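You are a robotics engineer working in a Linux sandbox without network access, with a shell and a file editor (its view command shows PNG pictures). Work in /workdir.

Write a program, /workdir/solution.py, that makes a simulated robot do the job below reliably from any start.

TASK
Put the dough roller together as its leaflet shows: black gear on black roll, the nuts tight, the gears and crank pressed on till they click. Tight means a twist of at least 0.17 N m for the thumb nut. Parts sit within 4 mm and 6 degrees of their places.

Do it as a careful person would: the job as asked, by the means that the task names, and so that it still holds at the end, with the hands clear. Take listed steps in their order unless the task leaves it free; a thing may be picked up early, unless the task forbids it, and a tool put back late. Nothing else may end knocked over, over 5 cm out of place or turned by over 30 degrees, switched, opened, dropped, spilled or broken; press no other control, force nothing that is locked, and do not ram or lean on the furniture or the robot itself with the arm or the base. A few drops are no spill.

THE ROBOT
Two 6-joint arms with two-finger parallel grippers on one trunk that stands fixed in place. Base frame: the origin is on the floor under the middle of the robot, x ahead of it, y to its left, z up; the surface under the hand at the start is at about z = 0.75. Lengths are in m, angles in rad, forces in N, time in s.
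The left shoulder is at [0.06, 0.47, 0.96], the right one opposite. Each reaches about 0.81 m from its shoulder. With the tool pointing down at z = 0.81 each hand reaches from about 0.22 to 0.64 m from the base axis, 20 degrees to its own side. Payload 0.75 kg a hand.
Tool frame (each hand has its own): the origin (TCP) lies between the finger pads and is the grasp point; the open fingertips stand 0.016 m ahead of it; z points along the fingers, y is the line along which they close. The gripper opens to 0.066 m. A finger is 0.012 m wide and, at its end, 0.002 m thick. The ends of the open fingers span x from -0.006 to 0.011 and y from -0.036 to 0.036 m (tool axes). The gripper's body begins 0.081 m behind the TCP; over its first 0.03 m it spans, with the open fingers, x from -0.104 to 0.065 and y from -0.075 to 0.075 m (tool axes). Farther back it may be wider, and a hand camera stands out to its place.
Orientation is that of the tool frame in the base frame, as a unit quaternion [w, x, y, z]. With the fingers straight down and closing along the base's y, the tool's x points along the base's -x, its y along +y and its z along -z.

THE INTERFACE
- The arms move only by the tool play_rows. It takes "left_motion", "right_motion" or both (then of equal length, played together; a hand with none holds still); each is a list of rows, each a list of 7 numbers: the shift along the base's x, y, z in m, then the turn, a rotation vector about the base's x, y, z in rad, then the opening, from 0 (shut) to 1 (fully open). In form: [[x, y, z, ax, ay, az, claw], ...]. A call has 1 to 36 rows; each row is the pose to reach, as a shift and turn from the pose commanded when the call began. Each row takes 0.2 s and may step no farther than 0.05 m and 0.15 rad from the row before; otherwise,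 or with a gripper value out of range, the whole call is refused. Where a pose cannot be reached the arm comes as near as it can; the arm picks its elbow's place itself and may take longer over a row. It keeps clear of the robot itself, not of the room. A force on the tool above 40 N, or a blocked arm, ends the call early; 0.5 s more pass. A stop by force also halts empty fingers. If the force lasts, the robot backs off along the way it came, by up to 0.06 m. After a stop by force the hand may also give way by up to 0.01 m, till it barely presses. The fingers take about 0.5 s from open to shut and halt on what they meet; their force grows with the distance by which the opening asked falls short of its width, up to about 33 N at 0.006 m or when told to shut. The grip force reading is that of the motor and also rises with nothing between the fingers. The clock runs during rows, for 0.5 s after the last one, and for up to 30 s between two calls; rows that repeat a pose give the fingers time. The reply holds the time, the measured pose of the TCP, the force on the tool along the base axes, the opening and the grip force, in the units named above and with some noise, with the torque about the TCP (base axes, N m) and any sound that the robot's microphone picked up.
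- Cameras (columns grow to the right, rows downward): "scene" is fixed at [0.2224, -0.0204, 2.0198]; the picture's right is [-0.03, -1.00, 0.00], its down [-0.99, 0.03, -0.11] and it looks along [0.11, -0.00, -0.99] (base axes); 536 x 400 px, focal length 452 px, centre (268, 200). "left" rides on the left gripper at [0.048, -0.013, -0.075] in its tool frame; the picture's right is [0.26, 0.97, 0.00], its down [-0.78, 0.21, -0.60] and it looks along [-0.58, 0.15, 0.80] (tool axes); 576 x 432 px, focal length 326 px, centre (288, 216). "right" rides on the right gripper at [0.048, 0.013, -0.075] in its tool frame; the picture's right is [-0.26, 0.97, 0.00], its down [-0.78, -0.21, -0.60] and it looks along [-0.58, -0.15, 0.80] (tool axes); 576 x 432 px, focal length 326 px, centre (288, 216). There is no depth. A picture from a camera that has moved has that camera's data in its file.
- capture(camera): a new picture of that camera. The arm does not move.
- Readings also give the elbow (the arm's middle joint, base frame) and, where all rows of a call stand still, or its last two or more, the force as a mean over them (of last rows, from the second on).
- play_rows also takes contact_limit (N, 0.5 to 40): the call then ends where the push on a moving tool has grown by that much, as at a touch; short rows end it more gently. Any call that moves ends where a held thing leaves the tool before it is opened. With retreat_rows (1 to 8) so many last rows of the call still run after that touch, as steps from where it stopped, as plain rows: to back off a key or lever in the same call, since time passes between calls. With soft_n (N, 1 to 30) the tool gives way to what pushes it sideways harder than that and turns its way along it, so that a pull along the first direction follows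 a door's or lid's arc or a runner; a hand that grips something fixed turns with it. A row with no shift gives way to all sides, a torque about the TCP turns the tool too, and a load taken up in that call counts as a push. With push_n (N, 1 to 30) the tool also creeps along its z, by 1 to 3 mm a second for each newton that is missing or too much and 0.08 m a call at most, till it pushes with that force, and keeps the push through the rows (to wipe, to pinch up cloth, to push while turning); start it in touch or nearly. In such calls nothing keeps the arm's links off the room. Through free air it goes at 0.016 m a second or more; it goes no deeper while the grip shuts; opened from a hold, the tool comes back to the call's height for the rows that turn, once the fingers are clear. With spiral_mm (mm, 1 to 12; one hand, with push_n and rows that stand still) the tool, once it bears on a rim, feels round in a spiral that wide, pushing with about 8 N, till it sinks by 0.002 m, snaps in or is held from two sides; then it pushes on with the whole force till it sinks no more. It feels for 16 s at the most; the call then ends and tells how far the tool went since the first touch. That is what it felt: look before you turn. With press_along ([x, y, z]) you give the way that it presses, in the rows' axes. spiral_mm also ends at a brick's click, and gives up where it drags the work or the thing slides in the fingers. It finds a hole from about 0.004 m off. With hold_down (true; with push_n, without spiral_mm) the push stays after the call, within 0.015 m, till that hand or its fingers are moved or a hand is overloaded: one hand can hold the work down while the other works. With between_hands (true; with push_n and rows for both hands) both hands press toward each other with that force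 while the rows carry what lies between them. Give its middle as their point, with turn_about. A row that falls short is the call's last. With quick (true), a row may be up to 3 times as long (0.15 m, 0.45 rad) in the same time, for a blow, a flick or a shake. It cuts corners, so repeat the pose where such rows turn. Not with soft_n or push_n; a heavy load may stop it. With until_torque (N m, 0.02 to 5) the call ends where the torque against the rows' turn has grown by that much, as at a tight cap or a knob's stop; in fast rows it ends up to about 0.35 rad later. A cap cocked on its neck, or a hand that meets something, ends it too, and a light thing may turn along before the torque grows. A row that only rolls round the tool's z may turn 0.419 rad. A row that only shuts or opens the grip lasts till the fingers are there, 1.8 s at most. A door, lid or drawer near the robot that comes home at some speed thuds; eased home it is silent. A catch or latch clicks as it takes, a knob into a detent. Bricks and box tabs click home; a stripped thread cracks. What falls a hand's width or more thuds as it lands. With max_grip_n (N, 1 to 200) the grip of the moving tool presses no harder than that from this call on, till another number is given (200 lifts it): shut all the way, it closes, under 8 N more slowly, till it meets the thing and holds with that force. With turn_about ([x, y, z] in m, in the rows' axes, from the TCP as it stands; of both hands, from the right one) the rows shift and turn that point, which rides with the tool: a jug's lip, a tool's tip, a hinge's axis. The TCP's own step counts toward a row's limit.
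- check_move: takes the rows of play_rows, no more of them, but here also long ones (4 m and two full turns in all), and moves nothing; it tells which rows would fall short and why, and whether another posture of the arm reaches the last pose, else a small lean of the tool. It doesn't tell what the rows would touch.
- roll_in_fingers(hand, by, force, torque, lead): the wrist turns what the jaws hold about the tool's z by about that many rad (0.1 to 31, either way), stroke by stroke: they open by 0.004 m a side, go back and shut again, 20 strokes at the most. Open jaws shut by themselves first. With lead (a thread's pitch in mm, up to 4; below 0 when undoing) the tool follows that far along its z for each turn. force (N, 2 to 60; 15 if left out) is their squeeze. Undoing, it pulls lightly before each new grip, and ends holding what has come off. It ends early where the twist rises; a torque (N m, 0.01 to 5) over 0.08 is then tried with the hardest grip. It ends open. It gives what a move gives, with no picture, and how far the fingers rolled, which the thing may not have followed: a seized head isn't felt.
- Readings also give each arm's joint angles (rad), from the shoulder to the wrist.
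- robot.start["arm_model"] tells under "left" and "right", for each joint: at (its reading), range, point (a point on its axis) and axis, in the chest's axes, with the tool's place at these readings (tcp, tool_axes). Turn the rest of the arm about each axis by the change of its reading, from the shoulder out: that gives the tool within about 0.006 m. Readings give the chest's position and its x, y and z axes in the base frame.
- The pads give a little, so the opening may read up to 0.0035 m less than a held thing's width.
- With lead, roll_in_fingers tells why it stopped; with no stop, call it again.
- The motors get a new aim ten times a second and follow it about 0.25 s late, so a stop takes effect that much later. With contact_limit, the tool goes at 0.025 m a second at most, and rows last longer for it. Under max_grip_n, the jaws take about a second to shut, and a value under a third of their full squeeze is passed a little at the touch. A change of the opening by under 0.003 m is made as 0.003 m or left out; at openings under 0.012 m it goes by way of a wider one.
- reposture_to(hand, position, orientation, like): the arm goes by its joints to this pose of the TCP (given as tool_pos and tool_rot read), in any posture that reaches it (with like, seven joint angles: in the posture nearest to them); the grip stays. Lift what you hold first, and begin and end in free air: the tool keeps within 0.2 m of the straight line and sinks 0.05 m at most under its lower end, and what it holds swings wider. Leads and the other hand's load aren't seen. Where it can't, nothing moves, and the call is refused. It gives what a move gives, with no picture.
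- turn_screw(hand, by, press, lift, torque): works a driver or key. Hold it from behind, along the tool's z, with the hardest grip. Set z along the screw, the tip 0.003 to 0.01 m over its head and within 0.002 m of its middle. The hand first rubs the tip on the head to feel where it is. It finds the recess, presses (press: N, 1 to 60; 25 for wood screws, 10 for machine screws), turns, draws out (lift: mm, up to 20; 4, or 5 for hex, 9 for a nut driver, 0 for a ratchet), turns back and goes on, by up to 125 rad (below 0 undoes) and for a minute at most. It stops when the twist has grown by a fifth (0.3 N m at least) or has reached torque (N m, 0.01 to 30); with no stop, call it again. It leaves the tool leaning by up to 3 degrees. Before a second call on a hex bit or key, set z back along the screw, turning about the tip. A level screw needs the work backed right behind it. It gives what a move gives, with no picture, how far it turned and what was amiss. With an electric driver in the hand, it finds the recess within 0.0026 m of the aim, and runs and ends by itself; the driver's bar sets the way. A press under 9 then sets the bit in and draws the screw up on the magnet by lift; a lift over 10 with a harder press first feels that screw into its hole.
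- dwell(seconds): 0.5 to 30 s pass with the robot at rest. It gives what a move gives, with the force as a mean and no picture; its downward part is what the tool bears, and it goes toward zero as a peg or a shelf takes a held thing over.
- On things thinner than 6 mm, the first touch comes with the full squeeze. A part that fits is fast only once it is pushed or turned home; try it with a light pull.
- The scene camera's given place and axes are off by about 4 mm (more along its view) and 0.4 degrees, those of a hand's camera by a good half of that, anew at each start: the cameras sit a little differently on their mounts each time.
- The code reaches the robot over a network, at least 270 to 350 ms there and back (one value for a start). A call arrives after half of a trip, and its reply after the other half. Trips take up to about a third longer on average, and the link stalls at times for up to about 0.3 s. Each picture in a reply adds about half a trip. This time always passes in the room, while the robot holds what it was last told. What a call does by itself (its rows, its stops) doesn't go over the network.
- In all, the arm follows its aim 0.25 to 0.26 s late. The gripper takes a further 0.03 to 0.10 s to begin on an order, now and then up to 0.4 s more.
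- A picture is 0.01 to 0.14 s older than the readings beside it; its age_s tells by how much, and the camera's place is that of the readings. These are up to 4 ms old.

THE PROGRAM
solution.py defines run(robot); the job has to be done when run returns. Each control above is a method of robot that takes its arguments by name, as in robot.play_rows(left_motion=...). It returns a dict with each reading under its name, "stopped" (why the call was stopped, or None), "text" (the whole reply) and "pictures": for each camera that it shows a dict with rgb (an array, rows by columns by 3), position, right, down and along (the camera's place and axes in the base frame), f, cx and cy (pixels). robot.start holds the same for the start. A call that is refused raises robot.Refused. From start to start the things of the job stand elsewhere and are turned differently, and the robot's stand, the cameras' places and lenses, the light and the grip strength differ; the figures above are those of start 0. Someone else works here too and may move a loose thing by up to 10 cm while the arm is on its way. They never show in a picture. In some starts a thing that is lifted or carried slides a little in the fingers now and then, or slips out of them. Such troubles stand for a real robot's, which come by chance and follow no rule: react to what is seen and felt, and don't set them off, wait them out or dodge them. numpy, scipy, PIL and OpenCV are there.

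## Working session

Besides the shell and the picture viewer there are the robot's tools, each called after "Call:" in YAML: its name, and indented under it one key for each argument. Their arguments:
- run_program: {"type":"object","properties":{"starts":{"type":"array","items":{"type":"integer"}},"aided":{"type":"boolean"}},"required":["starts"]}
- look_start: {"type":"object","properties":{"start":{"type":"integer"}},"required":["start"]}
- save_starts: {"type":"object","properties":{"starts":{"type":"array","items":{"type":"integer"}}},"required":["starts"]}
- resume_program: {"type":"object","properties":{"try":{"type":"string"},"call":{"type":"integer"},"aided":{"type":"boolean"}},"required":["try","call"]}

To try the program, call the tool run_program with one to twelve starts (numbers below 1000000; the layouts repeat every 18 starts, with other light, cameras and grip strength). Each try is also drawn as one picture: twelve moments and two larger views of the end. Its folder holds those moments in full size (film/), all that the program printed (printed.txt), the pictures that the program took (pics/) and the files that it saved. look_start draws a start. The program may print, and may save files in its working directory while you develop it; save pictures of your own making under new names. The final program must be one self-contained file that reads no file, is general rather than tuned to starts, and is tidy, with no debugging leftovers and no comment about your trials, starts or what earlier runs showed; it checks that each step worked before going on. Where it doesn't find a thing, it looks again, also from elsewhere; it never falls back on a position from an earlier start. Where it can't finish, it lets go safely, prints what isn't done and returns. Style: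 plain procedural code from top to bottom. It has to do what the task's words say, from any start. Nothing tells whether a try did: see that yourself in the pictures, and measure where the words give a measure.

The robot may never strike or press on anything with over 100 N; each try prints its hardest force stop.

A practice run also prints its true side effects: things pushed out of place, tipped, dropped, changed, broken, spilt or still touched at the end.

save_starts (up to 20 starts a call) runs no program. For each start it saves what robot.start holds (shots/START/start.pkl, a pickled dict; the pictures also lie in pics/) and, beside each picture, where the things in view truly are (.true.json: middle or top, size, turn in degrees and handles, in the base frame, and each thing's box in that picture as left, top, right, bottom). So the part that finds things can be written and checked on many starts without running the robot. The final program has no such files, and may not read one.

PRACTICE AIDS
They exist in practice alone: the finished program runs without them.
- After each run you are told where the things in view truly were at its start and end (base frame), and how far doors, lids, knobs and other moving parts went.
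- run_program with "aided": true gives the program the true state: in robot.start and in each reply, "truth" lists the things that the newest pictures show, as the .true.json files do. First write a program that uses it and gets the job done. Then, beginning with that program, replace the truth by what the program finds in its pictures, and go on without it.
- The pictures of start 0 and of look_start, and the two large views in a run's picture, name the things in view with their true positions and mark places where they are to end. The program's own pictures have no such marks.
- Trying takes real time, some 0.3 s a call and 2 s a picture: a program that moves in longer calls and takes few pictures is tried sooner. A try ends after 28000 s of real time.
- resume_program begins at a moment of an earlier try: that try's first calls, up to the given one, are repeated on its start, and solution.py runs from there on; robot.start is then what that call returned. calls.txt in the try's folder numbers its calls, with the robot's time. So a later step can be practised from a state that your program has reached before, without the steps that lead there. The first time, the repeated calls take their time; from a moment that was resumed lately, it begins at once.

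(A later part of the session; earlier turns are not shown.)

View /tmp/v.png

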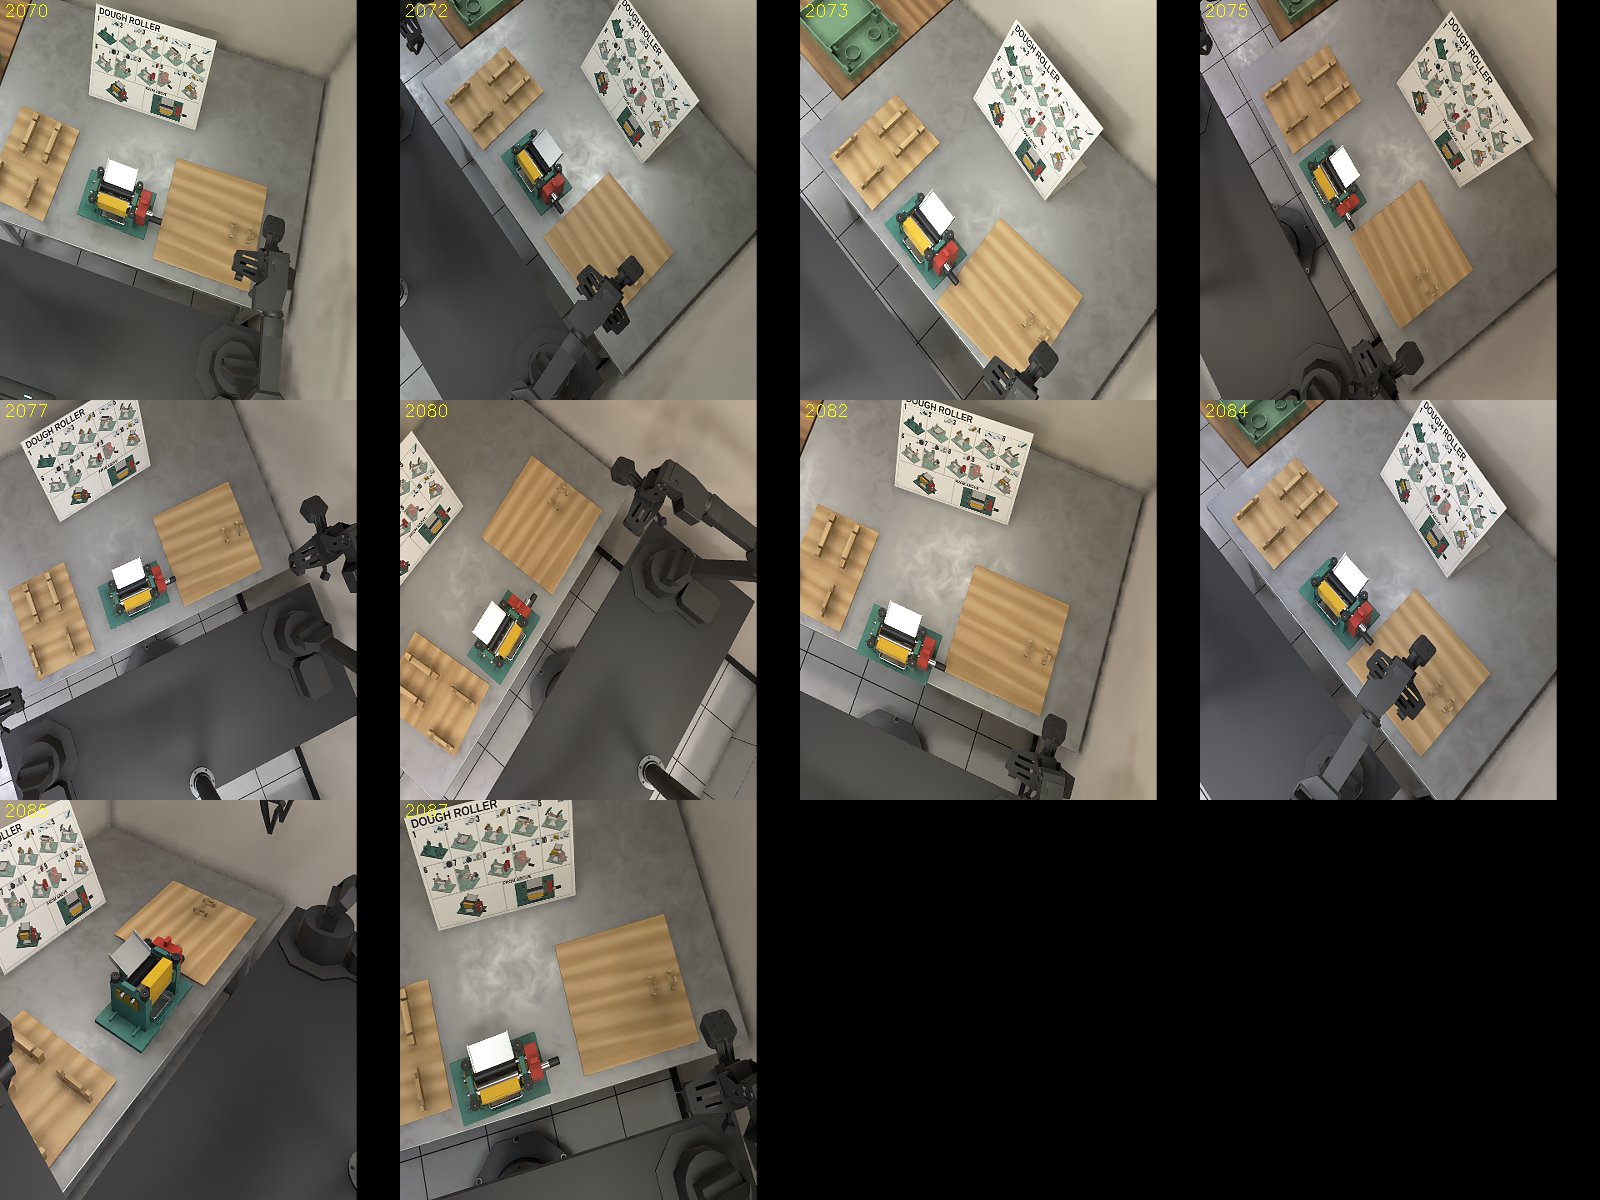

